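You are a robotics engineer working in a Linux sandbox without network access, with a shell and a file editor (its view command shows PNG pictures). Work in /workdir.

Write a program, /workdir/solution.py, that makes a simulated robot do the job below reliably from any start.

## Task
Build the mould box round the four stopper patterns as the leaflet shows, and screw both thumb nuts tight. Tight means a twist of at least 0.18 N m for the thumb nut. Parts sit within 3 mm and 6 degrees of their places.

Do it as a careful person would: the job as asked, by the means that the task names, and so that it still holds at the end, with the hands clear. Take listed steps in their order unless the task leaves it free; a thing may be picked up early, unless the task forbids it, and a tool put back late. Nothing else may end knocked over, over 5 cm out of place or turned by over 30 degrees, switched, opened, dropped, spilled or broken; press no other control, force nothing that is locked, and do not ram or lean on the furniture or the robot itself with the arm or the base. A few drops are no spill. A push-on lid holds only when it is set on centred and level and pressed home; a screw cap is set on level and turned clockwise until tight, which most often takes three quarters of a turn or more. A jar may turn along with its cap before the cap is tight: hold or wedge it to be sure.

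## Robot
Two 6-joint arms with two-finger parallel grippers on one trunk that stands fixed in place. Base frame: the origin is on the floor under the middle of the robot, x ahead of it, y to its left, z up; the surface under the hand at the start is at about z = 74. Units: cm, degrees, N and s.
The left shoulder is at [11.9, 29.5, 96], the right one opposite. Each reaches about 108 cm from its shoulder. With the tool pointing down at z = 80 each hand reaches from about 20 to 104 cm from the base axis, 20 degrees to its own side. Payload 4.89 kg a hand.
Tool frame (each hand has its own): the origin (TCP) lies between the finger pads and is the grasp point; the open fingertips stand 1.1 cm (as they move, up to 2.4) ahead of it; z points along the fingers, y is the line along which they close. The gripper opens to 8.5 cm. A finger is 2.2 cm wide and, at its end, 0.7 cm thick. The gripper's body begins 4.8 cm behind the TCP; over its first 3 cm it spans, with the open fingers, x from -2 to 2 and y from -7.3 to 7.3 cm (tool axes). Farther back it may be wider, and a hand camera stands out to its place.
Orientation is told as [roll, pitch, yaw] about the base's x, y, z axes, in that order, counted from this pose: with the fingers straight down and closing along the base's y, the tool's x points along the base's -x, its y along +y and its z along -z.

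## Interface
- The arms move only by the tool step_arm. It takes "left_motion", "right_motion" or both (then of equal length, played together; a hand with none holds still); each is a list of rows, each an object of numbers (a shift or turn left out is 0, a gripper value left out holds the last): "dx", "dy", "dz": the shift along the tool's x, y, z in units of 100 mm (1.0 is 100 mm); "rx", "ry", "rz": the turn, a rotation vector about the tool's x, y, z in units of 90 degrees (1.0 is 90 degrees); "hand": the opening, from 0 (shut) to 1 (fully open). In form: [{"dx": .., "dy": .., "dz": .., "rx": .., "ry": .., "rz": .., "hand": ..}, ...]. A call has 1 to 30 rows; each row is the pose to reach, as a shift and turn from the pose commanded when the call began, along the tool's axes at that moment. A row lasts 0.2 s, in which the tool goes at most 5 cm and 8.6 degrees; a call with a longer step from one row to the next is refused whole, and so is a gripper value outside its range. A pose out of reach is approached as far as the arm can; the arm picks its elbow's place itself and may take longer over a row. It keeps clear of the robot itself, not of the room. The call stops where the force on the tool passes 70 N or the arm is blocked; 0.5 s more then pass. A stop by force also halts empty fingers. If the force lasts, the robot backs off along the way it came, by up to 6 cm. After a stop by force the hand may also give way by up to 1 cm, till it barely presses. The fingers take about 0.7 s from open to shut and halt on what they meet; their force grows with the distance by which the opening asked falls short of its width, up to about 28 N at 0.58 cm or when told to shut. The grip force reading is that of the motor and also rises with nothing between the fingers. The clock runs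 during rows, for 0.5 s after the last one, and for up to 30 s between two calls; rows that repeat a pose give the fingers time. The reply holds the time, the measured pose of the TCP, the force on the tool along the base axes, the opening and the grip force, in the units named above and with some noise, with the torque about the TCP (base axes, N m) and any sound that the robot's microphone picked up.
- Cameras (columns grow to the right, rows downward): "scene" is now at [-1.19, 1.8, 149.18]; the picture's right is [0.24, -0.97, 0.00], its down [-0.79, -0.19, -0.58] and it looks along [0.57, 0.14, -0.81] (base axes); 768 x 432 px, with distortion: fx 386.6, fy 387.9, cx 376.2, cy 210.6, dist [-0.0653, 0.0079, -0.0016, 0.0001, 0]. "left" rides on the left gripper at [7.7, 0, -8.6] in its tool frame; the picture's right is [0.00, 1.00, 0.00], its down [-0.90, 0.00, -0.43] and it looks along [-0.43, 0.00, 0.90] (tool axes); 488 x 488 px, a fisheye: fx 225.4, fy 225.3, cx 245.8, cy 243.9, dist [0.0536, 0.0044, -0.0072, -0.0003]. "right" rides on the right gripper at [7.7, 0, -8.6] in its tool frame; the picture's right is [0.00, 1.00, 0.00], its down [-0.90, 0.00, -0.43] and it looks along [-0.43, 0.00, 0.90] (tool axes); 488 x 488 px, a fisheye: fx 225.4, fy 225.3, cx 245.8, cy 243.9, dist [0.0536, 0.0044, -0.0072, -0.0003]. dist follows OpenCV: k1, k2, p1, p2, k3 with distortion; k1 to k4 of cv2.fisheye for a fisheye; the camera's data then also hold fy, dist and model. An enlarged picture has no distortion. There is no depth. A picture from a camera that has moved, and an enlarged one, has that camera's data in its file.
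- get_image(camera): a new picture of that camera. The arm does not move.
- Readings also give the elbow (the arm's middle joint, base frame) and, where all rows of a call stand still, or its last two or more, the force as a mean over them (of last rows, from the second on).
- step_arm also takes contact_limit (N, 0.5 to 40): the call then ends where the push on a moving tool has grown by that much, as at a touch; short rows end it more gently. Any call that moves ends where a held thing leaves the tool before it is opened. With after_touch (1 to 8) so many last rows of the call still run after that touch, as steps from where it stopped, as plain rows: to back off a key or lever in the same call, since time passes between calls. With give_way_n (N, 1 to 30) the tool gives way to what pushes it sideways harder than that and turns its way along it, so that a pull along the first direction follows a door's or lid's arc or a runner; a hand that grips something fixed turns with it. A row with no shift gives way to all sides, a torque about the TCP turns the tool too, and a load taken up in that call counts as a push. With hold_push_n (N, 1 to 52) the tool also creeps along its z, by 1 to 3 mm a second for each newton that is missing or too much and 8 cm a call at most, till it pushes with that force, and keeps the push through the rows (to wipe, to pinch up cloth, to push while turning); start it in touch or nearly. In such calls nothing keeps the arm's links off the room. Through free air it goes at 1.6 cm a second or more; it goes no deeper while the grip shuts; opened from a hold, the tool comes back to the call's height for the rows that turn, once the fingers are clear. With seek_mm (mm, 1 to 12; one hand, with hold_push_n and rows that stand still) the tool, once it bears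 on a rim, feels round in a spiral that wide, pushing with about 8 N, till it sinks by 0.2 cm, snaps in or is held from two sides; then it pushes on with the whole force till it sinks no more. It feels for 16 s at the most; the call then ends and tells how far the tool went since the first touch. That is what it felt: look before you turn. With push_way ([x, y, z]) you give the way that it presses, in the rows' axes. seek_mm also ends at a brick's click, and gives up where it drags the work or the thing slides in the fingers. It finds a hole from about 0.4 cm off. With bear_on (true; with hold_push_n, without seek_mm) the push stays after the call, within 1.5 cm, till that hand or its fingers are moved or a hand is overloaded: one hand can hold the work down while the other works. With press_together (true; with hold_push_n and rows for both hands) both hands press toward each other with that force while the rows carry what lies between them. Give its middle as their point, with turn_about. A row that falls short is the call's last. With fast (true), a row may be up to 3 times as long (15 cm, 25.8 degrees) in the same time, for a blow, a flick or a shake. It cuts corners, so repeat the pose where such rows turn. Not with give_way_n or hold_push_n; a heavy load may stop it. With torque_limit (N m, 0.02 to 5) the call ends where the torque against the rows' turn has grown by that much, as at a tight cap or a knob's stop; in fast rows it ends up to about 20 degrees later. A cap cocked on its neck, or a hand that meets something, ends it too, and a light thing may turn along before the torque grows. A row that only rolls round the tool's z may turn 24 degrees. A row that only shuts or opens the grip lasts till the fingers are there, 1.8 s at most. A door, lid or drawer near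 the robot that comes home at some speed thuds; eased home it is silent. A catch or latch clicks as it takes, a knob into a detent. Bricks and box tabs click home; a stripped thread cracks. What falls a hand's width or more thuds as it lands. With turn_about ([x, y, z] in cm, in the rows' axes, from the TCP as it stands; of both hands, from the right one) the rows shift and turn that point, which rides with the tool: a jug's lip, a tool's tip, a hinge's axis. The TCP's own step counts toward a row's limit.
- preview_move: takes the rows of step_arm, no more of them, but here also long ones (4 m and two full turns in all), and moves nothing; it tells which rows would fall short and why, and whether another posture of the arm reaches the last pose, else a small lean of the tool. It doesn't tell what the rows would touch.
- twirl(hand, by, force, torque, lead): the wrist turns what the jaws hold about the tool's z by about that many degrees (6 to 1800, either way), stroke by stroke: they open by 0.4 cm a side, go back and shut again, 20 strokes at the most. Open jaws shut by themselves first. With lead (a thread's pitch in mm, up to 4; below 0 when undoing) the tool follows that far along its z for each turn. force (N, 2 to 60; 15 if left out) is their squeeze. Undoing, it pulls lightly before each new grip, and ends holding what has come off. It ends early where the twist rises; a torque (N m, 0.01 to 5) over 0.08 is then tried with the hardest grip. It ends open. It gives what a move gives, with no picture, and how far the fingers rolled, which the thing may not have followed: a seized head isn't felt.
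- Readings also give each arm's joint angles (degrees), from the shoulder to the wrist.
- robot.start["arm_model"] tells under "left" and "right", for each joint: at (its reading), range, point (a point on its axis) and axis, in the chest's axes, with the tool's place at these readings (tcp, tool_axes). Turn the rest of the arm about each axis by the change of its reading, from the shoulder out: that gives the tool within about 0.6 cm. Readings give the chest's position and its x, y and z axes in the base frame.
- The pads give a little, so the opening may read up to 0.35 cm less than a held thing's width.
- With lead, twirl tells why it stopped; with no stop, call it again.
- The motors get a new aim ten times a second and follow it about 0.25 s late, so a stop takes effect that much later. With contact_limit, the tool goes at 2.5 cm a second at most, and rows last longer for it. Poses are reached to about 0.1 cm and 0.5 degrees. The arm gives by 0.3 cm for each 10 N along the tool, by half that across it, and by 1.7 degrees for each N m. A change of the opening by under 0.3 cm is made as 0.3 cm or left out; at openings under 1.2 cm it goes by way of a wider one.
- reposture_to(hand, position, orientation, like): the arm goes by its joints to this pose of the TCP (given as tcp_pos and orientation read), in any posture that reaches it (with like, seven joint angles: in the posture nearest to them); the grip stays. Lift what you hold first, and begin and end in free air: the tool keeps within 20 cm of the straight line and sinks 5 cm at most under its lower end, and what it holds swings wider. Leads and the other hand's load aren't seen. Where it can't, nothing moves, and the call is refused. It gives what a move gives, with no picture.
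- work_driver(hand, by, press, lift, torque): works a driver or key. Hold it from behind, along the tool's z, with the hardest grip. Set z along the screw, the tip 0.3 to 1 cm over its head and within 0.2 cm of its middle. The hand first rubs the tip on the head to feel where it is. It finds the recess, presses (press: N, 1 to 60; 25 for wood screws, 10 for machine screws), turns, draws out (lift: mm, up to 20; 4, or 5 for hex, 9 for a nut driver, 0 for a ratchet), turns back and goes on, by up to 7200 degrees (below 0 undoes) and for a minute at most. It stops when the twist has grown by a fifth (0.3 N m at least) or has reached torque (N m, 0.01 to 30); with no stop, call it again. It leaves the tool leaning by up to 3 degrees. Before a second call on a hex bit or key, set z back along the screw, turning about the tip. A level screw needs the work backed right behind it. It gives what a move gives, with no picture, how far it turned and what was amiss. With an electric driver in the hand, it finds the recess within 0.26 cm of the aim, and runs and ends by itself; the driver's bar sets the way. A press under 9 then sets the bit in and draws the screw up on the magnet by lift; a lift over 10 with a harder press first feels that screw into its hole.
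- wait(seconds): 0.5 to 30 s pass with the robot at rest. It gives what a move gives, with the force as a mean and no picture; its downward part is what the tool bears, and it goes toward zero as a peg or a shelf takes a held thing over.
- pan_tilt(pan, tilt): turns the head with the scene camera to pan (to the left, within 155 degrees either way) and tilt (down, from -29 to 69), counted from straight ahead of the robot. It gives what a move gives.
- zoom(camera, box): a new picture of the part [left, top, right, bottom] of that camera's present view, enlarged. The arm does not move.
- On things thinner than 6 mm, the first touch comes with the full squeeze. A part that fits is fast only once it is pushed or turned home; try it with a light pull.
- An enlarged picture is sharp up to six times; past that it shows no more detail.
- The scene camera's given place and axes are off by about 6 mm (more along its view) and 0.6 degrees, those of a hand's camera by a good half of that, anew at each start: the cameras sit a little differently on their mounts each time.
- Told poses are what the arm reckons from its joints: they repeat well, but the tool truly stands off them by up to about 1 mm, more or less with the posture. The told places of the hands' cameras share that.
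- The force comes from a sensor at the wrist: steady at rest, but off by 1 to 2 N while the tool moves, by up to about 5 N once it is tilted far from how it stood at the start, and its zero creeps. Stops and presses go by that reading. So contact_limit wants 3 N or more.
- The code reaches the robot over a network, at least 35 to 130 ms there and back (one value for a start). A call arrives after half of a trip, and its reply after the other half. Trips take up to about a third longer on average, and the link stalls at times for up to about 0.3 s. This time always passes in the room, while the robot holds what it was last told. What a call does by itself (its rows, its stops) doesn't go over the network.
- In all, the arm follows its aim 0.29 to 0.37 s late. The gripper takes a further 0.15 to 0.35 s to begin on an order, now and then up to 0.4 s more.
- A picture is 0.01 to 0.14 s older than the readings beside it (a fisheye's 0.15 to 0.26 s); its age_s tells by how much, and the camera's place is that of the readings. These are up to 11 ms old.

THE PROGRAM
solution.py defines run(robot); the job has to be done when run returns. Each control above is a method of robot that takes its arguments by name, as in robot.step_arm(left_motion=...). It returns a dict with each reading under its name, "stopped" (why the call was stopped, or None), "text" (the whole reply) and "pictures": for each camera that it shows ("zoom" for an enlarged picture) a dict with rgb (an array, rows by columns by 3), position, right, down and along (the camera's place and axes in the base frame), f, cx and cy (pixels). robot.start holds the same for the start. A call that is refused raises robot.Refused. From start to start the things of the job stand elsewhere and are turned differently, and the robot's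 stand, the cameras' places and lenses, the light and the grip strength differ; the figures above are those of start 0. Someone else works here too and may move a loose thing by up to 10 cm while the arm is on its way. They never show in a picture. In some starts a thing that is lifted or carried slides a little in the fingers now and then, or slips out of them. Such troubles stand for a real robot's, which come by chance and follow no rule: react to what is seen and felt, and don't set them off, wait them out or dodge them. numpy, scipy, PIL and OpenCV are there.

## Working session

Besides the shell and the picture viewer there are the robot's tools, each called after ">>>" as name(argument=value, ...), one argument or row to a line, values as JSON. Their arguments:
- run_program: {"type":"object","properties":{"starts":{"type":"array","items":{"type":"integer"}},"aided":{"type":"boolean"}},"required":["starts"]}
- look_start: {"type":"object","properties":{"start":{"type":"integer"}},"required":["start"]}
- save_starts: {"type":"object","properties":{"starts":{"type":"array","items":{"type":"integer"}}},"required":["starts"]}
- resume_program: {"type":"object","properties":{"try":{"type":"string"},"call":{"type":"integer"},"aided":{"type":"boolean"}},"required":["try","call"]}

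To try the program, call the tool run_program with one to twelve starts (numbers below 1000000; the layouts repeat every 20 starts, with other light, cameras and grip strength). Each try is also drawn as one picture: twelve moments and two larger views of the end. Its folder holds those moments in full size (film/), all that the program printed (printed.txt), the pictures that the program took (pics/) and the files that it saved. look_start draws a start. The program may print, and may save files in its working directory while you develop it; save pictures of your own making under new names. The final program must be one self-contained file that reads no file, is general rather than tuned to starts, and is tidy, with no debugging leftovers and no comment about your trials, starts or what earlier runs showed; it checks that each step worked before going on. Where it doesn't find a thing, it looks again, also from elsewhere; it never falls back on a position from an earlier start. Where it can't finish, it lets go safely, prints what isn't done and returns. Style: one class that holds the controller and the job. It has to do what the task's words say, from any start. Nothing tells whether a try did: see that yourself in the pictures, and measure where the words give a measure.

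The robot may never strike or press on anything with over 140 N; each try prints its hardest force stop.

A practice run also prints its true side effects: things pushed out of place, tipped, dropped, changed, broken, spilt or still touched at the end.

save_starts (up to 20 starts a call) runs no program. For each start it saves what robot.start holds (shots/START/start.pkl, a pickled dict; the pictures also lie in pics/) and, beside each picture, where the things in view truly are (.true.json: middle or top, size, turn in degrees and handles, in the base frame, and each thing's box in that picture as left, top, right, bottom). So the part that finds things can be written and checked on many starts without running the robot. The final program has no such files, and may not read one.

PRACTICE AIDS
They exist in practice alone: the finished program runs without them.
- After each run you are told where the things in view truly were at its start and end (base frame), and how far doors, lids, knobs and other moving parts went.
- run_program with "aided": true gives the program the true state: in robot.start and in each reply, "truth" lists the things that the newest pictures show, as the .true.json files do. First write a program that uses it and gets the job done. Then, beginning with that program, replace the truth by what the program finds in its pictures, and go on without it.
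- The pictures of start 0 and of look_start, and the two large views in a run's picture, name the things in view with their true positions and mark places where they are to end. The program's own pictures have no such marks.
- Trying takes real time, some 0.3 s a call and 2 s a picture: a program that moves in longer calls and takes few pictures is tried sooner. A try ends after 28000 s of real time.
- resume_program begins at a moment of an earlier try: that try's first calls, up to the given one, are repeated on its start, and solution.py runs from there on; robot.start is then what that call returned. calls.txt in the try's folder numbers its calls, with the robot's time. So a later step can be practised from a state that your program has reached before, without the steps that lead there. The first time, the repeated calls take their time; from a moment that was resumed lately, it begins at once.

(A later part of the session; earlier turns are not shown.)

```bash
cd /workdir && sed -n 420,860p src/a_core.py
```

```text
    found = []
    for spin in spins(kind):
        up = (frame @ spin)[2, :3]
        if kind.flat and up[1] > 0.993:
            found.append(grasp_of(kind.height, 12, spin=spin, edgewise=True, steps=1))
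        if abs(up[1]) < (0.75 if kind.flat else 0.14):
            pitch = np.degrees(np.arctan2(-up[0], up[2]))
            for slant in range(-45, 46, 15):
                steps = int((abs(wrap(pitch + slant)) + 38) // 90)
                found.append(grasp_of(kind.width, 12 * steps + abs(slant) / 10 + 10 * up[1] ** 2,
                                      spin=spin, slant=slant, pitch=pitch, steps=steps))
    return sorted(found, key=lambda grasp: grasp.cost)


def pinch_lines(kind):
    """The lines through a part along which flat pads hold it, as middle, direction and length (own frame)."""
    centre, sizes = np.array([0, 0, kind.height / 2]), np.r_[2 * kind.half, kind.height]
    if not kind.ends_alike:
        lines = [(kind.waist * UP, spin[:3, 1], kind.width) for spin in spins(kind)]
        return lines + [(centre, way * UP, kind.height) for way in (-1, 1) if kind is not FUNNEL]
    lines = []
    for axis in np.flatnonzero(sizes < WIDE_OPEN - 1):
        spans = np.clip(sizes / 2 - 0.4, 0, 8) * (np.arange(3) != axis) * (sizes > 2.9)
        for offset in product(*(np.linspace(-span, span, 2 * int(np.ceil(span / 1.4)) + 1) for span in spans)):
            lines += [(centre + offset, way * np.eye(3)[axis], sizes[axis]) for way in (-1, 1)]
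    return lines


def lays(kind, grip):
    """How a held part may be turned to rest on the table, with the tool pointing down more or less."""
    def askew(rest):
        tool = rest @ inverse(grip)
        return tool[2, 2] + 0.3 * abs(tool[2, 1])

    rests = [min((turned(kind, (tilt, 0, 0)) @ spin for spin in spins(kind)), key=askew) for tilt in kind.rests]
    return [rest for rest in rests if askew(rest) < -0.54]


def rough_grasps(kind, frame):
    """All sorts of ways to get the pads on a part that lies awkwardly, each with its pinch, the surest first."""
    found, corners = [], carry(frame, kind.corners)
    for (point, line, width), slant in product(pinch_lines(kind), range(-45, 46, 15)):
        closing, point = frame[:3, :3] @ line, carry(frame, point)
        if abs(closing[2]) > 0.75:
            continue
        ahead = turn(slant * closing) @ (closing[2] * closing - UP) / np.sqrt(1 - closing[2] ** 2)
        axes = np.c_[np.cross(closing, ahead), closing, ahead]
        if not lays(kind, inverse(pose(point, axes)) @ frame):
            continue
        lopsided = np.linalg.norm(point - middle_of(kind, frame)) / 4
        for aside, (bite, risk) in product((0, -0.7, 0.7), ((1.0, 0), (0.5, 1), (0.15, 4), (0, 9))):
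            tool = pose(point, axes) @ pose((aside, 0, bite - tip_reach(width)))
            if carry(tool, fingertips(width))[:, 2].min() > TABLE - 0.02:
                cost = abs(slant) / 15 + 6 * closing[2] ** 2 + lopsided + 2 * abs(aside) + risk
                found += [(grasp_of(width, cost + tight, opening=width + gape, shift=shift, rough=True),
                           inverse(frame) @ tool)
                          for gape, shift, tight in ((1.2, 0, 0), (0.55, 0, 2), (0.75, 0.22, 3), (0.75, -0.22, 3))]
    return sorted(found, key=lambda option: option[0].cost)


def pressing_poses(kind, frame):
    """The tool's two poses with the fingertips on the upper face of a wall, where it will not tip it."""
    normal = frame[:3, 1] * np.sign(frame[2, 1])
    slope = np.hypot(*normal[:2])
    down = turn((0, 0, yaw_of(frame) + 90))[:, 0] if slope < 0.06 else normal * (1, 1, 0) / slope
    out = (slope > 0.06) * (0.3 * ((carry(frame, kind.corners) - middle_of(kind, frame)) @ down).max() + 1.1)
    tips = middle_of(kind, frame) + out * down + UP * (0.205 - max(out - 1.1, 0) * slope) / normal[2]
    return [hand_pose(tips + tip_reach(2) * UP, np.degrees(np.arctan2(down[1], down[0])) + yaw) for yaw in (0, 180)]


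def squared(kind, frame):
    """The pose that a part takes between the pads: turned about its waist till its y is level, if it nearly is."""
    if abs(frame[2, 1]) > 0.14:
        return frame
    waist = carry(frame, (0, 0, kind.waist))
    swing = turn(np.degrees(frame[2, 1]) * np.cross(UP, frame[:3, 1]))
    return pose(waist, swing) @ pose(-waist) @ frame


def is_aloft(kind, frame):
    """Whether a part rests on the plate or on something else as high."""
    return heights(kind, frame).min() > TABLE + 1.5


def gripping_pose(kind, frame, grasp, pinch):
    """The part's pose as it is gripped and the tool's, with the fingertips kept off what the part lies on."""
    if grasp.rough:
        return frame, frame @ pinch @ pose((0, grasp.shift, 0))
    frame = squared(kind, frame @ grasp.spin)
    ground = heights(kind, frame).min() if is_aloft(kind, frame) else TABLE
    sunk = ground + (0.05 if grasp.edgewise else 0.15) - carry(frame @ pinch, fingertips(grasp.width))[:, 2].min()
    return frame, raised(frame @ pinch, max(sunk, 0))


def off_table(tool, opening):
    """The tool's pose, raised as far as it takes to keep its fingertips out of the table and its body well off it."""
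    tips, body = (carry(tool, points)[:, 2].min() for points in (fingertips(opening), np.vstack(HAND_BODY)))
    return raised(tool, max(TABLE - tips, TABLE + 1.25 - body, 0))


def drawn_back(tool, distance):
    """The tool drawn off a part, as near to straight up as its fingers allow."""
    way = UP - tool[2, 1] * tool[:3, 1]
    return pose(distance * way / way[2]) @ tool


def meeting(kind, giver, taker, grip):
    """Where two slanting hands meet to pass on a flat part that the giver holds by its edges.

    Gives the giver's pose, and the taker's in the frame of the held part."""
    options = []
    for flip, roll, yaw in product((0, 180), (-45, 45), range(0, 360, 15)):
        side_up = turned(kind, (flip, 0, 0))
        pinch = side_up @ pose((min(edge_pinch(kind)[0, 3] - 4.6, 0), 0, 0)) @ pinch_pose(kind, 0)
        frame = upright(58, 0, TABLE + 28, yaw) @ pose(axes=turn((roll, 0, 0))) @ side_up
        tools = {giver: frame @ inverse(grip), taker: frame @ pinch}
        if all(tool[2, 2] < -0.5 and tool[1, 2] * SIDES[side] < -0.45 and reachable(side, tool)
               for side, tool in tools.items()):
            options.append((sum(strain(side, tool) for side, tool in tools.items()), tools[giver], pinch))
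    if not options:
        raise RuntimeError(f"the hands cannot pass the {kind.name} on")
    return min(options, key=lambda option: option[0])[1:]


def slide_spread(kind):
    """How far a part may have slid in the fingers. A dome is too small to tell its depth and tilt by."""
    return np.array((0.05, 0.1, 0.3, 1.5, 1.5, 0) if kind is DOME else (0.3, 0.2, 0.3, 5, 5, 0.5))


def threading(kind, depth):
    """The poses, in its seat's frame, by which a wall enters its two slots one end after the other."""
    half, poses = kind.half[0], []
    for inward, first, second in ((0.15, 0.45, 1.5), (0.15, -0.6, 0.45), (-0.04, -0.6, 0.45),
                                  (-0.1, -0.6, -0.3), (0, -0.9, -0.9)):
        slope = np.degrees(np.arcsin((second - first) / (2 * half)))
        poses.append(pose((inward - half, 0, depth + first), turn((0, -slope, 0))) @ pose((half, 0, 0)))
    return poses


# ---------------------------------------------------------------------- pictures


def ramp(value, start, end):
    return np.clip((value - start) / (end - start), 0, 1)


def table_tone(rgb):
    """The table's log colour in a picture, or None where little of the table shows."""
    log = np.log(cv2.blur(rgb, (5, 5))[::4, ::4] + 6.0).reshape(-1, 3)
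    red, blue = log[:, 0] - log[:, 1], log[:, 2] - log[:, 1]
    brown = (red > 0.06) & (red < 0.45) & (blue < -0.06) & (blue > -0.4) & (log[:, 1] > 3.7)
    brown &= np.abs(red + blue) < 0.14
    if brown.mean() < 0.25:
        return None
    return np.array([np.median(channel[brown]) for channel in (red, blue, log[:, 1])])


def roughness(image):
    return np.sqrt(np.maximum(cv2.blur(image * image, (5, 5)) - cv2.blur(image, (5, 5)) ** 2, 0))


def dip(view, image):
    """How far each pixel lies below what is round it, for spots as small as the parts."""
    size = int(np.clip(4.5 * view.focal / max(view.told[2, 3] - TABLE - 8, 8), 15, 400))
    return cv2.morphologyEx(image, cv2.MORPH_BLACKHAT, np.ones((size, size), np.uint8))


def colour_score(view, colour):
    """How well each pixel has the colour, from 0 to 1, judged against the table's tone."""
    if colour not in view.scores:
        red, blue, light = view.tones
        warmth, edge = red - blue, red - 0.32 + 0.17 * blue
        view.scores[colour] = {
            "red": lambda: ramp(red, 0.4, 0.65) * ramp(blue, -0.55, -0.35) * ramp(blue, 0.3, 0.15),
            "green": lambda: ramp(red, -0.05, -0.3) * ramp(blue, -0.05, -0.2),
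            "blue": lambda: ramp(blue, 0.2, 0.36) * ramp(red, 0.1, -0.05),
            "orange": lambda: ramp(edge, -0.08, 0.02) * ramp(blue, -0.25, -0.45),
            "yellow": lambda: ramp(edge, 0.04, -0.04) * ramp(red, -0.25, -0.1) * np.maximum(
                ramp(blue, -0.45, -0.7), ramp(blue, -0.2, -0.3) * ramp(light, 0.65, 0.8)),
            "black": lambda: (ramp(np.hypot(red, blue), 0.5, 0.35)
                              * np.maximum(ramp(light, -0.45, -0.8), ramp(warmth, 0.2, 0.1) * ramp(light, 0.25, 0.05))
                              * ramp(dip(view, cv2.blur(light + 1.5 * warmth, (3, 3))), 0.3, 0.6)),
            "white": lambda: (ramp(np.hypot(red, blue), 0.24, 0.14) * ramp(light, -0.5, -0.25)),
            "table": lambda: (ramp(warmth, 0.08, 0.14) * ramp(warmth, 0.62, 0.54)
                              * ramp(np.abs(red + blue), 0.12, 0.08)
                              * ramp(light, -0.9, -0.7) * ramp(light, 0.5, 0.4) * ramp(roughness(light), 0.13, 0.08)),
        }[colour]().astype(np.float32)
    return view.scores[colour]


def project(view, points):
    local = carry(view.sight, points)
    return view.focal * local[..., :2] / np.maximum(local[..., 2:], 1.0) + view.centre


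def point_at(view, pixel, z):
    """Where a pixel's ray meets the level z."""
    camera = inverse(view.sight)
    ray = camera[:3, :3] @ np.r_[(np.asarray(pixel) - view.centre) / view.focal, 1.0]
    return camera[:3, 3] + ray * (z - camera[2, 3]) / min(ray[2], -1e-3)


def paint(mask, outlines):
    for outline in outlines:
        hull = cv2.convexHull(np.clip(outline, -2e4, 2e4).astype(np.float32))
        cv2.fillConvexPoly(mask, np.round(hull[:, 0] * 16).astype(np.int32), 1, shift=4)
    return mask


def cover(view, solids):
    """The pixels that the solids (base frame) cover, with a small rim."""
    outlines = [project(view, solid) for solid in solids if carry(view.sight, solid)[:, 2].min() > 1]
    rim = 2 * int(1.5 + view.focal / 300) + 1
    return cv2.dilate(paint(np.zeros(view.free.shape, np.uint8), outlines), np.ones((rim, rim)))


def hide(view, solids):
    """The view with the solids masked out as well."""
    return SimpleNamespace(**{**vars(view), "free": view.free * (1 - cover(view, solids))})


def hide_nearer(view, solids, point):
    """The view with those of the solids masked out that may stand in front of a point."""
    eye = inverse(view.sight)[:3, 3]
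    return hide(view, [solid for solid in solids if solid[:, 2].max() > point[2] - 0.3
                       and np.linalg.norm(solid - eye, axis=1).min() < np.linalg.norm(point - eye)])


def pick_pixels(image, pixels):
    pixels = np.asarray(pixels, np.float32)
    return cv2.remap(image, pixels[..., 0], pixels[..., 1], cv2.INTER_LINEAR)


def match(view, kind, frame, slack):
    """Slides the part's silhouette over its colour, by up to slack cm.

    Gives how well it fills the silhouette and no more (1 at best) and the shifted pose,
    or None where too little of the place shows."""
    middle = middle_of(kind, frame)
    depth = carry(view.sight, middle)[2]
    if depth < 4:
        return None
    shrink = min(1.0, min(16, 30 / slack) * depth / view.focal)
    per_cm = shrink * view.focal / depth
    outlines = [project(view, carry(frame, solid)) * shrink for solid in kind.solids]
    rim, room = int(0.45 * per_cm + 1.5), int(slack * per_cm + 1)
    low = np.floor(np.vstack(outlines).min(0)) - rim - 1
    size = (np.ceil(np.vstack(outlines).max(0)) + rim + 2 - low).astype(int)
    if size.max() > 1500 or (low + size < 0).any() or (low > shrink * np.array(view.free.shape[::-1])).any():
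        return None
    inside = paint(np.zeros(size[::-1], np.uint8), [outline - low for outline in outlines])
    around = cv2.dilate(inside, cv2.getStructuringElement(cv2.MORPH_ELLIPSE, (2 * rim + 1,) * 2)) - inside
    warp = np.array([[shrink, 0, room - low[0]], [0, shrink, room - low[1]]])
    score, free = (cv2.warpAffine(image, warp, tuple(int(n) for n in size + 2 * room))
                   for image in (colour_score(view, kind.colour), view.free))
    means, shown = [], []
    for region in (inside.astype(np.float32), around.astype(np.float32)):
        seen = cv2.matchTemplate(free, region, cv2.TM_CCORR)
        means.append(cv2.matchTemplate(score * free, region, cv2.TM_CCORR) / np.maximum(seen, 1))
        shown.append(seen / region.sum())
    if shown[0][room, room] < 0.55 or shown[1][room, room] < 0.25:
        return None
    quality = np.where((shown[0] > 0.5) & (shown[1] > 0.2), means[0] - 1.8 * means[1], -1)
    row, column = np.unravel_index(quality.argmax(), quality.shape)
    pixel = project(view, middle) + np.array([column - room, row - room]) / shrink
    return float(quality.max()), pose(point_at(view, pixel, middle[2]) - middle) @ frame


def along_loop(loop, flat, spacing):
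    """Evenly spread points of a closed line and the normals of its picture there."""
    ahead = np.roll(flat, -1, 0) - flat
    length = np.linalg.norm(ahead, axis=1) + 1e-9
    marks = np.arange(spacing / 2, min(length.sum(), 6000), spacing)
    starts = np.cumsum(length) - length
    leg = np.searchsorted(starts, marks, side="right") - 1
    share = ((marks - starts[leg]) / length[leg])[:, None]
    normal = ahead[leg][:, ::-1] * (1, -1) / length[leg, None]
    return loop[leg] * (1 - share) + np.roll(loop, -1, 0)[leg] * share, normal


def outside(outline, pixels):
    """How far the pixels lie outside the convex hull of an outline, below 0 if within."""
    corners = cv2.convexHull(outline.astype(np.float32))[:, 0]
    outward = (np.roll(corners, -1, 0) - corners)[:, ::-1] * (1, -1)
    outward /= np.linalg.norm(outward, axis=1, keepdims=True) + 1e-9
    return (pixels @ outward.T - (corners * outward).sum(1)).max(1)


def trace(view, kind, frame, spacing=4.0):
    """The points of a part where the view shows an edge, their normals in the picture,
    and whether each lies on the silhouette (its normal then points outward)."""
    def flat(points):
        return project(view, carry(frame, points))

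    found, outlines = [], [flat(solid) for solid in kind.solids]
    for solid, outline in zip(kind.solids, outlines):
        hull = cv2.convexHull(outline.astype(np.float32), returnPoints=False)[:, 0]
        points, normals = along_loop(solid[hull], outline[hull], spacing)
        keep = np.ones(len(points), bool)
        for other in outlines:
            keep &= other is outline or outside(other, flat(points) + 1.5 * normals) > 1.0
        found.append((points[keep], normals[keep], np.ones(keep.sum(), bool)))
    eye = inverse(view.sight @ frame)[2, 3]
    for mark in kind.marks:
        if eye > kind.height if mark[0, 2] > 0 else eye < 0:
            points, normals = along_loop(mark, flat(mark), spacing)
            found.append((points, normals, np.zeros(len(points), bool)))
    for far, near in (bore if eye > 0 else bore[::-1] for bore in kind.bores):
        points, normals = along_loop(far, flat(far), spacing)
        keep = outside(flat(near), flat(points)) < -1.0
        found.append((points[keep], normals[keep], np.zeros(keep.sum(), bool)))
    points, normals, outer = (np.concatenate(column) for column in zip(*found))
    shown = pick_pixels(view.free, project(view, carry(frame, points))[None])[0] > 0.99
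    return points[shown], normals[shown], outer[shown]


def find_edges(view, kind, frame, radius):
    """Looks for each traced point's edge within radius pixels along its normal.

    Gives the points, the normals, the edges' pixels and a weight (0 where there is none)."""
    points, normals, outer = trace(view, kind, frame)
    if len(points) < 4:
        return np.zeros((0, 3)), np.zeros((0, 2)), np.zeros((0, 2)), np.zeros(0)
    pixels = project(view, carry(frame, points))
    steps = np.arange(-radius - 3, radius + 3.1, 0.5)
    lines = pixels[:, None] + steps[:, None] * normals[:, None]
    tangents = normals[:, None, ::-1] * (1, -1)
    root = np.sqrt(sum(pick_pixels(view.rgb, lines + side * tangents) + 6.0 for side in (-1, 0, 1)) / 3 / view.light)
    colours = 2 * root - root.mean(2, keepdims=True)
    slope = np.linalg.norm(ndimage.gaussian_filter1d(colours, 1.5, axis=1, order=1), axis=2) * 2
    own = pick_pixels(colour_score(view, kind.colour), lines)
    drop = np.roll(own, 5, 1) - np.roll(own, -5, 1)
    merit = np.sqrt(slope) * np.where(outer[:, None], np.clip(0.35 + drop, 0.1, 1), 1)
    merit *= np.exp(-0.5 * (steps / (0.5 + radius)) ** 2) * (np.abs(steps) <= radius)
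    merit *= (slope >= np.roll(slope, 1, 1)) & (slope >= np.roll(slope, -1, 1))
    merit *= pick_pixels(view.free, lines) > 0.99
    rows, best = np.arange(len(points)), np.clip(merit.argmax(1), 1, len(steps) - 2)
    before, peak, after = (slope[rows, best + i] for i in (-1, 0, 1))
    offset = steps[best] + 0.25 * np.clip((before - after) / (before - 2 * peak + after - 1e-9), -1, 1)
    return points, normals, pixels + offset[:, None] * normals, ramp(peak, 0.012, 0.04) * (merit.max(1) > 0)


def fit(views, kind, frame, spread, search=0.25, base_axes=False):
    """Pulls a part's pose onto the edges in the views.

    spread holds how far each of its six freedoms (about its middle, in its own or the base's axes)
    may be off, search how far the edges may be. Gives the pose and the share of edges that agree,
    which is lowered where those disagree that tell how far along its x the part lies."""
    stiffness = 1 / np.maximum(np.asarray(spread, float), 1e-4) ** 2
    centre = pose((0, 0, kind.height / 2), frame[:3, :3].T if base_axes else np.eye(3))
    total, current, support = np.zeros(6), frame, 0.0
    for share in (1.0, 0.6, 0.35, 0.2, 0.0, 0.0) if views else ():
        sightings = []
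        for view in views:
            depth = max(carry(view.sight, current[:3, 3])[2], 4.0)
            radius = max(2.5, share * search * view.focal / depth)
            sightings.append((view, radius, *find_edges(view, kind, current, radius)))
        for _ in range(3):
            curvature, pull, agreed, telling = np.diag(stiffness), -stiffness * total, [], []
            for view, radius, points, normals, edges, weight in sightings:
                local = carry(view.sight @ current, points)
                miss = ((edges - project(view, carry(current, points))) * normals).sum(1)
                towards = np.c_[normals, -(normals * local[:, :2]).sum(1) / local[:, 2]]
                towards = towards * view.focal / local[:, 2:] @ (view.sight @ current @ centre)[:3, :3]
                slope = np.c_[towards, np.radians(np.cross(carry(inverse(centre), points), towards))]
                agreed.append((np.abs(miss) < 1.0 + view.focal / 1500) & (weight > 0))
                telling.append((towards @ centre[0, :3]) ** 2)
                weight = weight / (1 + (3 * miss / radius) ** 2) / 4
                curvature = curvature + slope.T @ (slope * weight[:, None])
                pull = pull + slope.T @ (weight * miss)
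            total = total + np.linalg.solve(curvature, pull)
            current = frame @ centre @ nudge(total) @ inverse(centre)
        agreed, telling = np.concatenate(agreed), np.concatenate(telling)
        support = agreed.sum() / max(len(agreed), 25)
        support = min(support, (support + telling[agreed].sum() / (telling.sum() + 1e-9)) / 2)
    return current, float(support)


def fit_along(views, kind, frame, spread, reach, **options):
    """Like fit, but a long part is also tried up to reach cm farther along either way, coarsely and then finely."""
    best = fit(views, kind, frame, spread, **options)
    for stride, count in ((0.5, int(reach / 0.5)), (0.15, 2)) if kind.flat and reach else ():
        start = (inverse(frame) @ best[0])[0, 3]
        for index, way in product(range(1, count + 1), (-1, 1)):
            if best[1] < 0.85:
                trial = fit(views, kind, frame @ pose((start + way * index * stride, 0, 0)), spread, **options)
                best = max(best, trial, key=lambda option: option[1])
    return best


def remeasure(view, kind, frame):
    """The pose of a resting part from one view of where it was, or None if it is not there.

    A part that is hidden keeps its pose."""
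    tilt = tilt_of(frame)
    if tilt < 10:
        spread = (0.5, 0.5, 0.6 * (kind is FUNNEL), 3 * (kind in WALLS), 0, 8 * bool(kind.fold))
    else:
        spread = (0.5, 0.5, 0, 0, 0, 8 * (tilt < 170 or bool(kind.fold)))
    seen, support = fit_along([view], kind, frame, spread, 1.0, search=0.35, base_axes=tilt >= 10)
    if support < 0.75:
        trial = fit([view], kind, confirm([view], kind, frame, slack=1.0)[1], spread, 0.35, base_axes=tilt >= 10)
        seen, support = max((seen, support), trial, key=lambda option: option[1])
    hit = match(view, kind, seen, 0.1)
    dev.fit(None, "part", view, kind, frame, seen, hit[0] if hit else 0, support)  # DEV
    if support > (0.55 if kind.flat else 0.4 if hit and hit[0] > 0.3 else 0.8):
        return seen
    return None if kind.flat or match(view, kind, frame, 0.1) else frame


def calibrate(groups, frame):
    """Finds from views of the base plate how the camera truly sits on its mount.

    Within a group of views only the wrist has rolled, so they share the arm's own small error.
    Gives the camera's correction, the plate's pose and the share of edges that agree."""
    sightings = []
    for group, views in enumerate(groups):
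        for view in views:
            seen, _ = fit([view], PLATE, frame, (1, 1, 0.5, 0, 0, 2), search=0.8)
            sightings.append((group, view, *find_edges(view, PLATE, seen, 2.5)))

    def misses(guess):
        found = []
        for group, view, points, normals, edges, weight in sightings:
            plate = pose(guess[9:].reshape(-1, 3)[group]) @ frame @ upright(*guess[6:8], 0, guess[8])
            trial = SimpleNamespace(sight=inverse(view.told @ nudge(guess[:6])), focal=view.focal, centre=view.centre)
            found.append(((edges - project(trial, carry(plate, points))) * normals).sum(1)[weight > 0.3])
        return np.concatenate(found)

    guess = np.zeros(9 + 3 * len(groups))
    for scale in (5.0, 0.4):
        guess = least_squares(lambda step: np.r_[scale * np.arcsinh(misses(step) / scale), 2 * step[:6],
                                                 15 * step[9:]], guess).x
    agreed = np.abs(misses(guess)) < 1.0
    return guess[:6], frame @ upright(*guess[6:8], 0, guess[8]), agreed.sum() / max(len(agreed), 100)


def ring_colours(views, frame):
    """How well each ring of the plate (rows) shows each pattern's colour (columns)."""
    shares = np.zeros((len(RING_X), len(PATTERNS)))
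    for row, x in enumerate(RING_X):
```

```bash
cd /workdir && sed -n 860,1255p src/a_core.py
```

```text
    for row, x in enumerate(RING_X):
        spots = [(view, project(view, carry(frame, circle(1.0, DECK, x)))[None]) for view in views]
        shown = sum(pick_pixels(view.free, spot).sum() for view, spot in spots)
        for column, colour in enumerate(PATTERNS):
            shares[row, column] = sum(pick_pixels(colour_score(view, colour) * view.free, spot).sum()
                                      for view, spot in spots) / max(shown, 20)
    return shares


def read_rings(views, frame):
    """The colours of the plate's rings, along its x."""
    colours = [list(PATTERNS)[column] for column in ring_colours(views, frame).argmax(1)]
    if len(set(colours)) < len(PATTERNS):
        raise LookupError("the rings of the base plate could not be told apart")
    return colours


# ---------------------------------------------------------------------- maps of the table

CELL = 0.3
MAP_X, MAP_Y = np.arange(18, 122, CELL), np.arange(-66, 80, CELL)
MAP_ORIGIN = np.array([MAP_X[0], MAP_Y[0]])
LEVELS = np.array([0.6, 1.3, 1.95, 2.3, 2.9, 3.3, 3.7, 4.7, 5.4, 6.1, 6.4, 7.1, 7.9, 8.6, 9.8, 11, 13, 15, 17, 20,
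                   23, 26, 29, 60])


def from_above(view, image, z):
    """A picture laid out on the map's cells as if all that it shows were at the level z."""
    lens = np.array([[view.focal, 0, view.centre[0]], [0, view.focal, view.centre[1]], [0, 0, 1]])
    cells = np.array([[0, CELL, MAP_X[0]], [CELL, 0, MAP_Y[0]], [0, 0, z], [0, 0, 1]])
    warp = lens @ view.sight[:3] @ cells
    ahead = warp[2, 0] * np.arange(len(MAP_Y)) + warp[2, 1] * np.arange(len(MAP_X))[:, None] + warp[2, 2] > 1
    return ahead * cv2.warpPerspective(image, warp, (len(MAP_Y), len(MAP_X)),
                                       flags=cv2.INTER_LINEAR | cv2.WARP_INVERSE_MAP)


def colour_map(views, colour, levels, least=0.7):
    """For each cell, the share of the views (counted as at least so many) that show the colour there at the levels."""
    total, count = np.zeros((2, len(MAP_X), len(MAP_Y)), np.float32)
    for view in views:
        for z in levels:
            total += from_above(view, colour_score(view, colour) * view.free, z)
            count += from_above(view, view.free, z)
    return total / np.maximum(count, least * len(levels))


def footprint(solids, margin=0.0):
    """The map's cells under the solids (base frame)."""
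    mask = paint(np.zeros((len(MAP_X), len(MAP_Y)), np.uint8),
                 [((solid[:, :2] - MAP_ORIGIN) / CELL)[:, ::-1] for solid in solids])
    size = 2 * int(round(margin / CELL)) + 1
    return cv2.dilate(mask, cv2.getStructuringElement(cv2.MORPH_ELLIPSE, (size, size))) > 0


def candidates(views, kind, count, where=None):
    """The upright poses on the table at which the views best show a part's colour and plan."""
    foot = TABLE + kind.foot
    evidence = colour_map(views, kind.colour, foot + kind.height * np.array([0.45, 0.7, 0.95]))
    half = int(np.hypot(*kind.half) / CELL + 5)
    best, best_yaw = np.full(evidence.shape, -1.0, np.float32), np.zeros(evidence.shape)
    for yaw in np.arange(0, 180, 2.5) if kind.fold == 180 else [0.0]:
        plan = [(solid[:, :2] / CELL + half)[:, ::-1] for solid in placed(kind, upright(0, 0, 0, yaw))]
        inside = paint(np.zeros((2 * half + 1,) * 2, np.uint8), plan)
        around = cv2.dilate(inside, np.ones((9, 9))) - cv2.dilate(inside, np.ones((3, 3)))
        response = cv2.filter2D(evidence, -1, (inside / inside.sum() - around / around.sum()).astype(np.float32))
        best_yaw[response > best] = yaw
        best = np.maximum(best, response)
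    if where is not None:
        best[~where] = -1
    found = []
    while len(found) < count and best.max() > 0.1:
        i, j = np.unravel_index(best.argmax(), best.shape)
        found.append(upright(MAP_X[i], MAP_Y[j], foot, best_yaw[i, j]))
        best[footprint(placed(kind, found[-1]), 1.0)] = -1
    return found


def confirm(views, kind, frame, slack=0.5):
    """How well the views together show the part near the pose, and the pose they agree on."""
    best, yaws = (0.0, frame), {45: range(-18, 19, 9), 90: range(-45, 45, 15), 180: (-2, -1, 0, 1, 2)}
    for yaw in yaws.get(kind.fold, [0]) if tilt_of(frame) < 10 else [0]:
        trial = frame @ upright(0, 0, 0, yaw)
        hits = sorted(filter(None, (match(view, kind, trial, slack) for view in views)), key=lambda hit: -hit[0])
        hits = hits[:int(np.ceil(0.75 * len(hits)))]
        if hits and np.mean([hit[0] for hit in hits]) > best[0]:
            place = np.median([hit[1][:3, 3] for hit in hits], axis=0)
            best = (float(np.mean([hit[0] for hit in hits])), pose(place, trial[:3, :3]))
    return best


def carve(views, known):
    """The height of what stands on the table besides the known solids.

    A place is empty down to the lowest level through which the views see the table. What hides the
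    table from a straight line up to its far edge is a leaflet that leans back, and then comes the wall."""
    height = np.full((len(MAP_X), len(MAP_Y)), 8.5, np.float32)
    bare = [np.maximum(colour_score(view, "table"), cover(view, known)) * view.free for view in views]
    for z in (6.0, 4.6, 3.2, 2.2, 1.2, 0.0):
        clear = sum(from_above(view, image, TABLE + z) for view, image in zip(views, bare))
        seen = sum(from_above(view, view.free, TABLE + z) for view in views)
        height[clear > np.clip(0.35 * seen, 0.5, 2.2)] = z
    height = ndimage.grey_opening(height, 3)
    patches, _ = ndimage.label(ndimage.binary_opening(height == 0, np.ones((7, 7))))
    table = patches == np.bincount(patches[patches > 0]).argmax()
    far, span = (table * MAP_X[:, None]).max(0), int(15 / CELL)
    straight = ndimage.grey_dilation((ndimage.morphological_gradient(far, span) < 2.5) & (far > 60), span)
    behind = MAP_X[:, None] - np.maximum(far, 60)
    height = np.where(behind > 0, np.clip(np.where(straight, 2.0 * behind + 0.6, np.maximum(2.6 * behind, 8.5)), 0, 29),
                      height)
    height[MAP_X > np.percentile(far[far > 0], 85) + CELL] = 60
    return height


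def tops_of(height, solids):
    """A map of heights with the solids added."""
    height = height.copy()
    for solid in solids:
        height[footprint([solid]) & (height < solid[:, 2].max() - TABLE)] = solid[:, 2].max() - TABLE
    return height


def relief(height, solids):
    """For each of the LEVELS, how far each cell is from anything that rises over the level below."""
    tops = tops_of(height, solids)
    return np.array([CELL * (cv2.distanceTransform((tops <= level).astype(np.uint8), cv2.DIST_L2, 5) - 0.5)
                     for level in np.r_[0.1, LEVELS[:-1]]])


def cells_of(points):
    cells = np.round((points[:, :2] - MAP_ORIGIN) / CELL).astype(int)
    return tuple(np.clip(cells, 0, (len(MAP_X) - 1, len(MAP_Y) - 1)).T)


def clearance(ranges, points):
    """How far each point keeps off the things in a relief."""
    rows, columns = cells_of(points)
    return np.maximum(ranges[:, rows, columns], points[:, 2] - TABLE - LEVELS[:, None]).min(0)


def facets(things, point, radius):
    """The planes round the solids near a point, and where each solid's begin. They take in what lies under it.

    The plate and the rack are set a little lower, since the fingertips may come down on them."""
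    sets = []
    for kind, frame in things:
        for solid in placed(kind, raised(frame, -0.2 * (kind in (PLATE, RACK)))):
            if np.linalg.norm(solid - point, axis=1).min() < radius or kind.size > 3.5:
                planes = ConvexHull(np.vstack([solid, solid * (1, 1, 0)])).equations
                sets.append(planes[np.unique(np.round(6 * planes[:, :3]), axis=0, return_index=True)[1]])
    return np.vstack(sets), np.cumsum([0] + [len(planes) for planes in sets[:-1]])


def depth_clear(bounds, points):
    """How far the points keep off the solids within some facets, below 0 if they are inside one."""
    planes, starts = bounds
    return np.maximum.reduceat(planes[:, :3] @ points.T + planes[:, 3:], starts).min()


def drag_ways(kind, frame, bounds, ranges, unknown):
    """The level shifts that take a wall clear of everything, without running it into anything on the way."""
    body = carry(frame, box_points(kind.corners.min(0), kind.corners.max(0), 0.55))
    flat = on_table(kind, levelled(kind, frame))
    rim = carry(flat, box_points(kind.corners.min(0), kind.corners.max(0), 1.0))
    touch = min(depth_clear(bounds, body), 0) - 0.1
    for way in circle(1, 0, count=24) @ turn((0, 0, -yaw_of(frame))):
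        for length in range(1, 24):
            if depth_clear(bounds, body + length * way) < touch or (
                    length > 1 and clearance(unknown, body + length * way).min() < 0):
                break
            if clearance(ranges, rim + length * way).min() > 2.3 and length > 2:
                yield length * way
                break


def arm_clearance(ranges, side, tool, points):
    """How far the wrist and the points (tool frame) keep off the things in a relief, and the hand off the table."""
    joints, spread = posture(side, tool).joints, carry(tool, points)
    return min(clearance(ranges, spread).min(), clearance(ranges, joints).min() - 6,
               spread[points[:, 2] < -3, 2].min() - TABLE, joints[:, 2].min() - 6 - TABLE)


def best_route(ranges, side, start, goal, points):
    """The lowest route on which the points (tool frame) pass over all loose things and keep off the rest."""
    floor = max(TABLE + 11.4 - (points @ tool[2, :3]).min() for tool in (start, goal))
    routes = []
    for lift, back in product((0, 3, 7, 12, 18), (0, 8, 20)):
        path = route(side, start, goal, max(floor, min(start[2, 3], goal[2, 3])) + lift, back)
        rooms = np.array([arm_clearance(ranges, side, tool, points) for tool in path])
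        routes.append((5 * (np.maximum(2.5 - rooms, 0) ** 3).sum() + lift / 10 + back / 10, path))
        if rooms.min() > 2.0:
            break
    return min(routes, key=lambda option: option[0])[1]


def make_view(picture, tone, opening, correction):
    """A picture with its camera, its colours against the table's tone and the hand masked out."""
    told = camera_pose(picture)
    log = np.log(cv2.GaussianBlur(picture["rgb"].astype(np.float32), (0, 0), 0.9) + 6)
    tones = (log[..., 0] - log[..., 1] - float(tone[0]) + 0.19, log[..., 2] - log[..., 1] - float(tone[1]) - 0.18,
             log[..., 1] - float(tone[2]))
    view = SimpleNamespace(told=told, sight=inverse(told @ nudge(correction)), tool=told @ inverse(MOUNT),
                           focal=picture["f"], centre=np.array([picture["cx"], picture["cy"]]) - 0.5,
                           rgb=picture["rgb"], light=np.exp(tone[2]), tones=tones, scores={},
                           free=np.pad(np.ones(np.subtract(log.shape[:2], 4), np.float32), 2))
    return hide(view, [carry(view.tool, solid) for solid in finger_solids(opening) + [PALM]])


def camera_pose(picture):
    left, _, right = np.linalg.svd(np.array([picture[axis] for axis in ("right", "down", "along")]).T)
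    return pose(picture["position"], left @ right)


def find_parts(views, wanted, taken):
    """The loose parts that the views show outside the taken solids, the likeliest of each kind first."""
    bare = colour_map(views, "table", [TABLE])
    parts, where = [], ~footprint(taken, 0.5)
    for kind in LOOSE_KINDS:
        found = []
        for frame in candidates(views, kind, wanted[kind.name] + 6, where) if wanted[kind.name] else []:
            quality, frame = confirm(views, kind, frame)
            solids = placed(kind, frame)
            around = footprint(solids, 3.0) & ~footprint(solids, 1.0)
            quality *= 0.5 + 0.5 * ramp(bare[around].sum() / max(around.sum(), 1), 0.1, 0.45)
            if quality > 0.3:
                found.append(SimpleNamespace(kind=kind, pose=frame, quality=quality))
        found.sort(key=lambda part: -part.quality)
        for part in found[:wanted[kind.name]]:
            where &= ~footprint(placed(kind, part.pose), 0.7)
            parts.append(part)
        for view in views:
            view.scores.pop(kind.colour, None)
    return parts


def find_rack(views, taken):
    """The rack (a list of its kind and pose) and the walls in its slots, of which either outer row may hold the short ones."""
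    fits = []
    for frame, yaw in product(candidates(views, RACKED, 2, ~footprint(taken, 5.0)), (0, 180)):
        frame = frame @ upright(0, 0, 0, yaw)
        near = [view for view in views if match(view, RACKED, frame, 0.1)]
        for search in (0.8, 0.3):
            frame, support = fit(near, RACKED, frame, (0.5, 0.5, 0, 0, 0, 3), search)
        fits.append((support, frame))
    support, frame = max(fits, key=lambda option: option[0], default=(0, None))
    if support < 0.5:
        return [], []
    return [(RACK, frame)], [SimpleNamespace(kind=kind, pose=frame @ pose((x, y, 0))) for kind, x, y in SLOTS]


def search_cells(views, known, height):
    """For each colour of the kit, the cells where a fallen part may lie and nothing else has its colour."""
    views, cells = [hide(view, known) for view in views], {}
    for colour in {kind.colour for kind in LOOSE_KINDS + [LONG_WALL]}:
        shown = np.max([colour_map(views, colour, [TABLE + z], least=2) for z in (0.3, 1.5, 3, 4.5)], axis=0)
        foreign = ndimage.binary_dilation((shown > 0.6) & (height > 0), iterations=3)
        cells[colour] = (ndimage.minimum_filter(height, 9) < 3) & ~foreign
        for view in views:
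            view.scores.pop(colour)
    return cells


def patches(views, kind, count, where, tops):
    """The points at which the views best agree on a patch of a part's colour and size."""
    levels, reach = np.arange(0.7, 10, 1.4), min(kind.size, 4.0) / CELL
    evidence = np.array([colour_map(views, kind.colour, [TABLE + z], least=2.5) for z in levels])
    inner, outer = (ndimage.gaussian_filter(evidence, (0, width, width)) for width in (0.6 * reach, 1.8 * reach))
    borne = levels[:, None, None] < ndimage.maximum_filter(tops, int(2 * reach)) + kind.size + 0.7
    stack = (inner - outer) * borne * where
    response = stack.max(0)
    peaks = np.argwhere((response == ndimage.maximum_filter(response, int(2 * reach) + 3)) & (response > 0.02))
    return [np.array([MAP_X[i], MAP_Y[j], TABLE + levels[stack[:, i, j].argmax()]])
            for i, j in sorted(peaks, key=lambda peak: -response[tuple(peak)])[:count]]


def triangulate(views, kind, frame, slack):
    """How well the views show the part turned as in the pose, and the pose shifted to where their rays meet."""
    curvature, qualities = 0.002 * np.eye(3), []
    pull = curvature @ middle_of(kind, frame)
    for view in views:
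        hit = match(view, kind, frame, slack)
        if hit and hit[0] > 0:
            eye = inverse(view.sight)[:3, 3]
            ray = middle_of(kind, hit[1]) - eye
            across = hit[0] ** 2 * (np.eye(3) - np.outer(ray, ray) / (ray @ ray))
            curvature, pull = curvature + across, pull + across @ eye
            qualities.append(hit[0])
    shift = np.linalg.solve(curvature, pull) - middle_of(kind, frame)
    return sum(qualities) / max(len(views), 1), pose(shift) @ frame


def lying_poses(views, kind, point):
    """The poses near a point, each at another tilt, in which a part's silhouette fits the views best."""
    slack, poses = 1.2 + kind.size / 3, []
    for tilt in kind.tilts:
        level = not tilt[1] and tilt[0] in (0, 180)
        period = kind.fold if level else 180 if kind.ends_alike and tilt == (90, 0) else 360
        trials = [triangulate(views, kind, pose(point, turn((0, 0, yaw)) @ turn((*tilt, 0)))
                              @ pose((0, 0, -kind.height / 2)), slack)
                  for yaw in np.arange(0, period or 1, min(50 / kind.size, 15))]
        best = max(range(len(trials)), key=lambda index: trials[index][0])
        poses.append(trials[best])
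        if period == 360:
            poses.append(trials[(best + len(trials) // 2) % len(trials)])
    return [frame for quality, frame in sorted(poses, key=lambda option: -option[0])[:6] if quality > 0.05]


def panel_poses(view, kind):
    """The poses in which a wall's face would fill one of the smooth white patches of a view."""
    steep = np.hypot(*np.gradient(cv2.GaussianBlur(view.tones[2], (0, 0), 0.8)))
    face, poses = rectangle(kind.half[0], kind.height / 2, 0), []
    for limit in (0.008, 0.016, 0.04):
        smooth = ndimage.binary_opening((steep < limit) & (colour_score(view, "white") > 0.2), iterations=2)
        labels, _ = ndimage.label(smooth)
        for label in np.flatnonzero(np.bincount(labels[smooth]) > 500):
            patch = ndimage.binary_dilation(labels == label, iterations=2)
            corners = cv2.approxPolyN(cv2.convexHull(np.argwhere(patch)[:, ::-1].astype(np.float32)), 4)
            if patch.sum() < 0.7 * cv2.contourArea(corners) or corners.size < 8:
                continue
            for first in (0, 1):
                rays = (np.roll(corners.reshape(4, 2), first, 0) - view.centre) / view.focal
                _, turns, places, misses = cv2.solvePnPGeneric(face, rays, np.eye(3), None, flags=cv2.SOLVEPNP_IPPE)
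                for vector, place, miss in zip(turns, places, np.ravel(misses)):
                    frame = (inverse(view.sight) @ pose(place.ravel(), turn(np.degrees(vector.ravel())))
                             @ pose((0, kind.height / 2, 0), turn((90, 0, 0))))
                    poses += [frame] * int(miss * place[2, 0] < 0.5)
    return poses


def nearest_views(views, place):
    """The four nearest of the views that show a place on the table."""
    ring = circle(2, TABLE + 1, *place[:2])
    showing = [view for view in views if pick_pixels(view.free, project(view, ring)[None]).any()]
    return sorted(showing, key=lambda view: np.linalg.norm(inverse(view.sight)[:3, 3] - ring[0]))[:4]


def agreement(view, kind, frame):
    """The share of a part's edges that one view bears out."""
    points, _, edges, weight = find_edges(view, kind, frame, 2.5)
    near = np.linalg.norm(edges - project(view, carry(frame, points)), axis=1) < 1.5
    return (near & (weight > 0)).sum() / max(len(points), 8 * kind.size + 4)


def rate(views, kind, frame, solids, reach, sway=10):
    """Fits a guess at a fallen part to the nearest views, and scores how well edges and colour agree.

    It may be off by reach along its length, and by sway in its tilt. A part is likelier to lie level."""
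    middle, spread = middle_of(kind, frame), (0.6, 0.6, 0.6, sway, sway, 10)
    near = [hide_nearer(view, solids, middle) for view in nearest_views(views, middle)]
    for search in (1.4, 0.7)[not kind.flat:]:
        frame, _ = fit(near, kind, frame, spread, search, base_axes=True)
    if heights(kind, frame).min() < TABLE + 0.3:
        frame, spread = on_table(kind, frame), (0.3, 0.3, 0.03, sway / 2, sway / 2, 5)
    frame, support = fit_along(near, kind, frame, spread, reach, base_axes=True)
    support = min(support, sorted([0, 0] + [agreement(view, kind, frame) for view in near])[-2])
    shown = [hit[0] for hit in (match(view, kind, frame, 0.05) for view in near) if hit]
    support, quality = (support, np.mean(shown)) if shown else (0.65 * support, 0)
    score = (support if kind in WALLS else 0.65 * support + 0.5 * min(quality, 0.7)) + 0.05 * (not sway)
    dev.log("   rest", kind.name, middle_of(kind, frame), "tilt", tilt_of(frame), "yaw", yaw_of(frame), "q", quality, "sup", support, "score", score)  # DEV
    return SimpleNamespace(score=score, pose=frame)


def distinct(kind, finds):
    """The finds, the best first, without those that lie about where a better one does."""
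    kept = []
    for find in sorted(finds, key=lambda find: -find.score):
        if all(np.linalg.norm(middle_of(kind, find.pose) - middle_of(kind, other.pose)) > 1.2 for other in kept):
            kept.append(find)
    return kept


def locate(views, kind, where, height, known, guesses):
    """Where the views may show a fallen part, the likeliest find first.

    It has to lie within the cells given, on the table or on what stands there: the known things
    (each a kind and a pose) and those of the map of heights."""
    def possible(frame, play):
        aloft = heights(kind, frame).min() - TABLE
        return (where[cells_of(middle_of(kind, frame)[None])][0]
                and -play < aloft < tops[footprint(placed(kind, frame), CELL)].max(initial=0) + play)

    solids, tops = solids_of(known), tops_of(height, solids_of(known))
    alike = solids_of([(other, frame) for other, frame in known if other.colour == kind.colour and other is not PLATE])
    views = [hide(view, alike) for view in views]
    trials = candidates(views, kind, 2, where) if kind.flat else []
    for point in patches(views, kind, 2 if kind.flat else 5, where, tops):
        trials += lying_poses(nearest_views(views, point), kind, point)
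    for view in views if kind in WALLS else ():
        trials += panel_poses(view, kind)
    trials = guesses + [frame for frame in trials if possible(frame, 3.0)]
    finds = distinct(kind, [rate(views, kind, frame, solids, 0) for frame in trials])
    angles = (0, kind.fold / 3, -kind.fold / 3) if kind.fold in (45, 90) else [0]
    for find in finds[:3]:
        finds += [rate(views, kind, find.pose @ upright(0, 0, 0, angle), solids, 3) for angle in angles]
        finds.append(rate(views, kind, levelled(kind, find.pose), solids, 3, sway=0))
    alike = [SimpleNamespace(score=9, pose=frame) for other, frame in known if other is kind]
    return distinct(kind, alike + [find for find in finds if possible(find.pose, 0.7)])[len(alike):]
```

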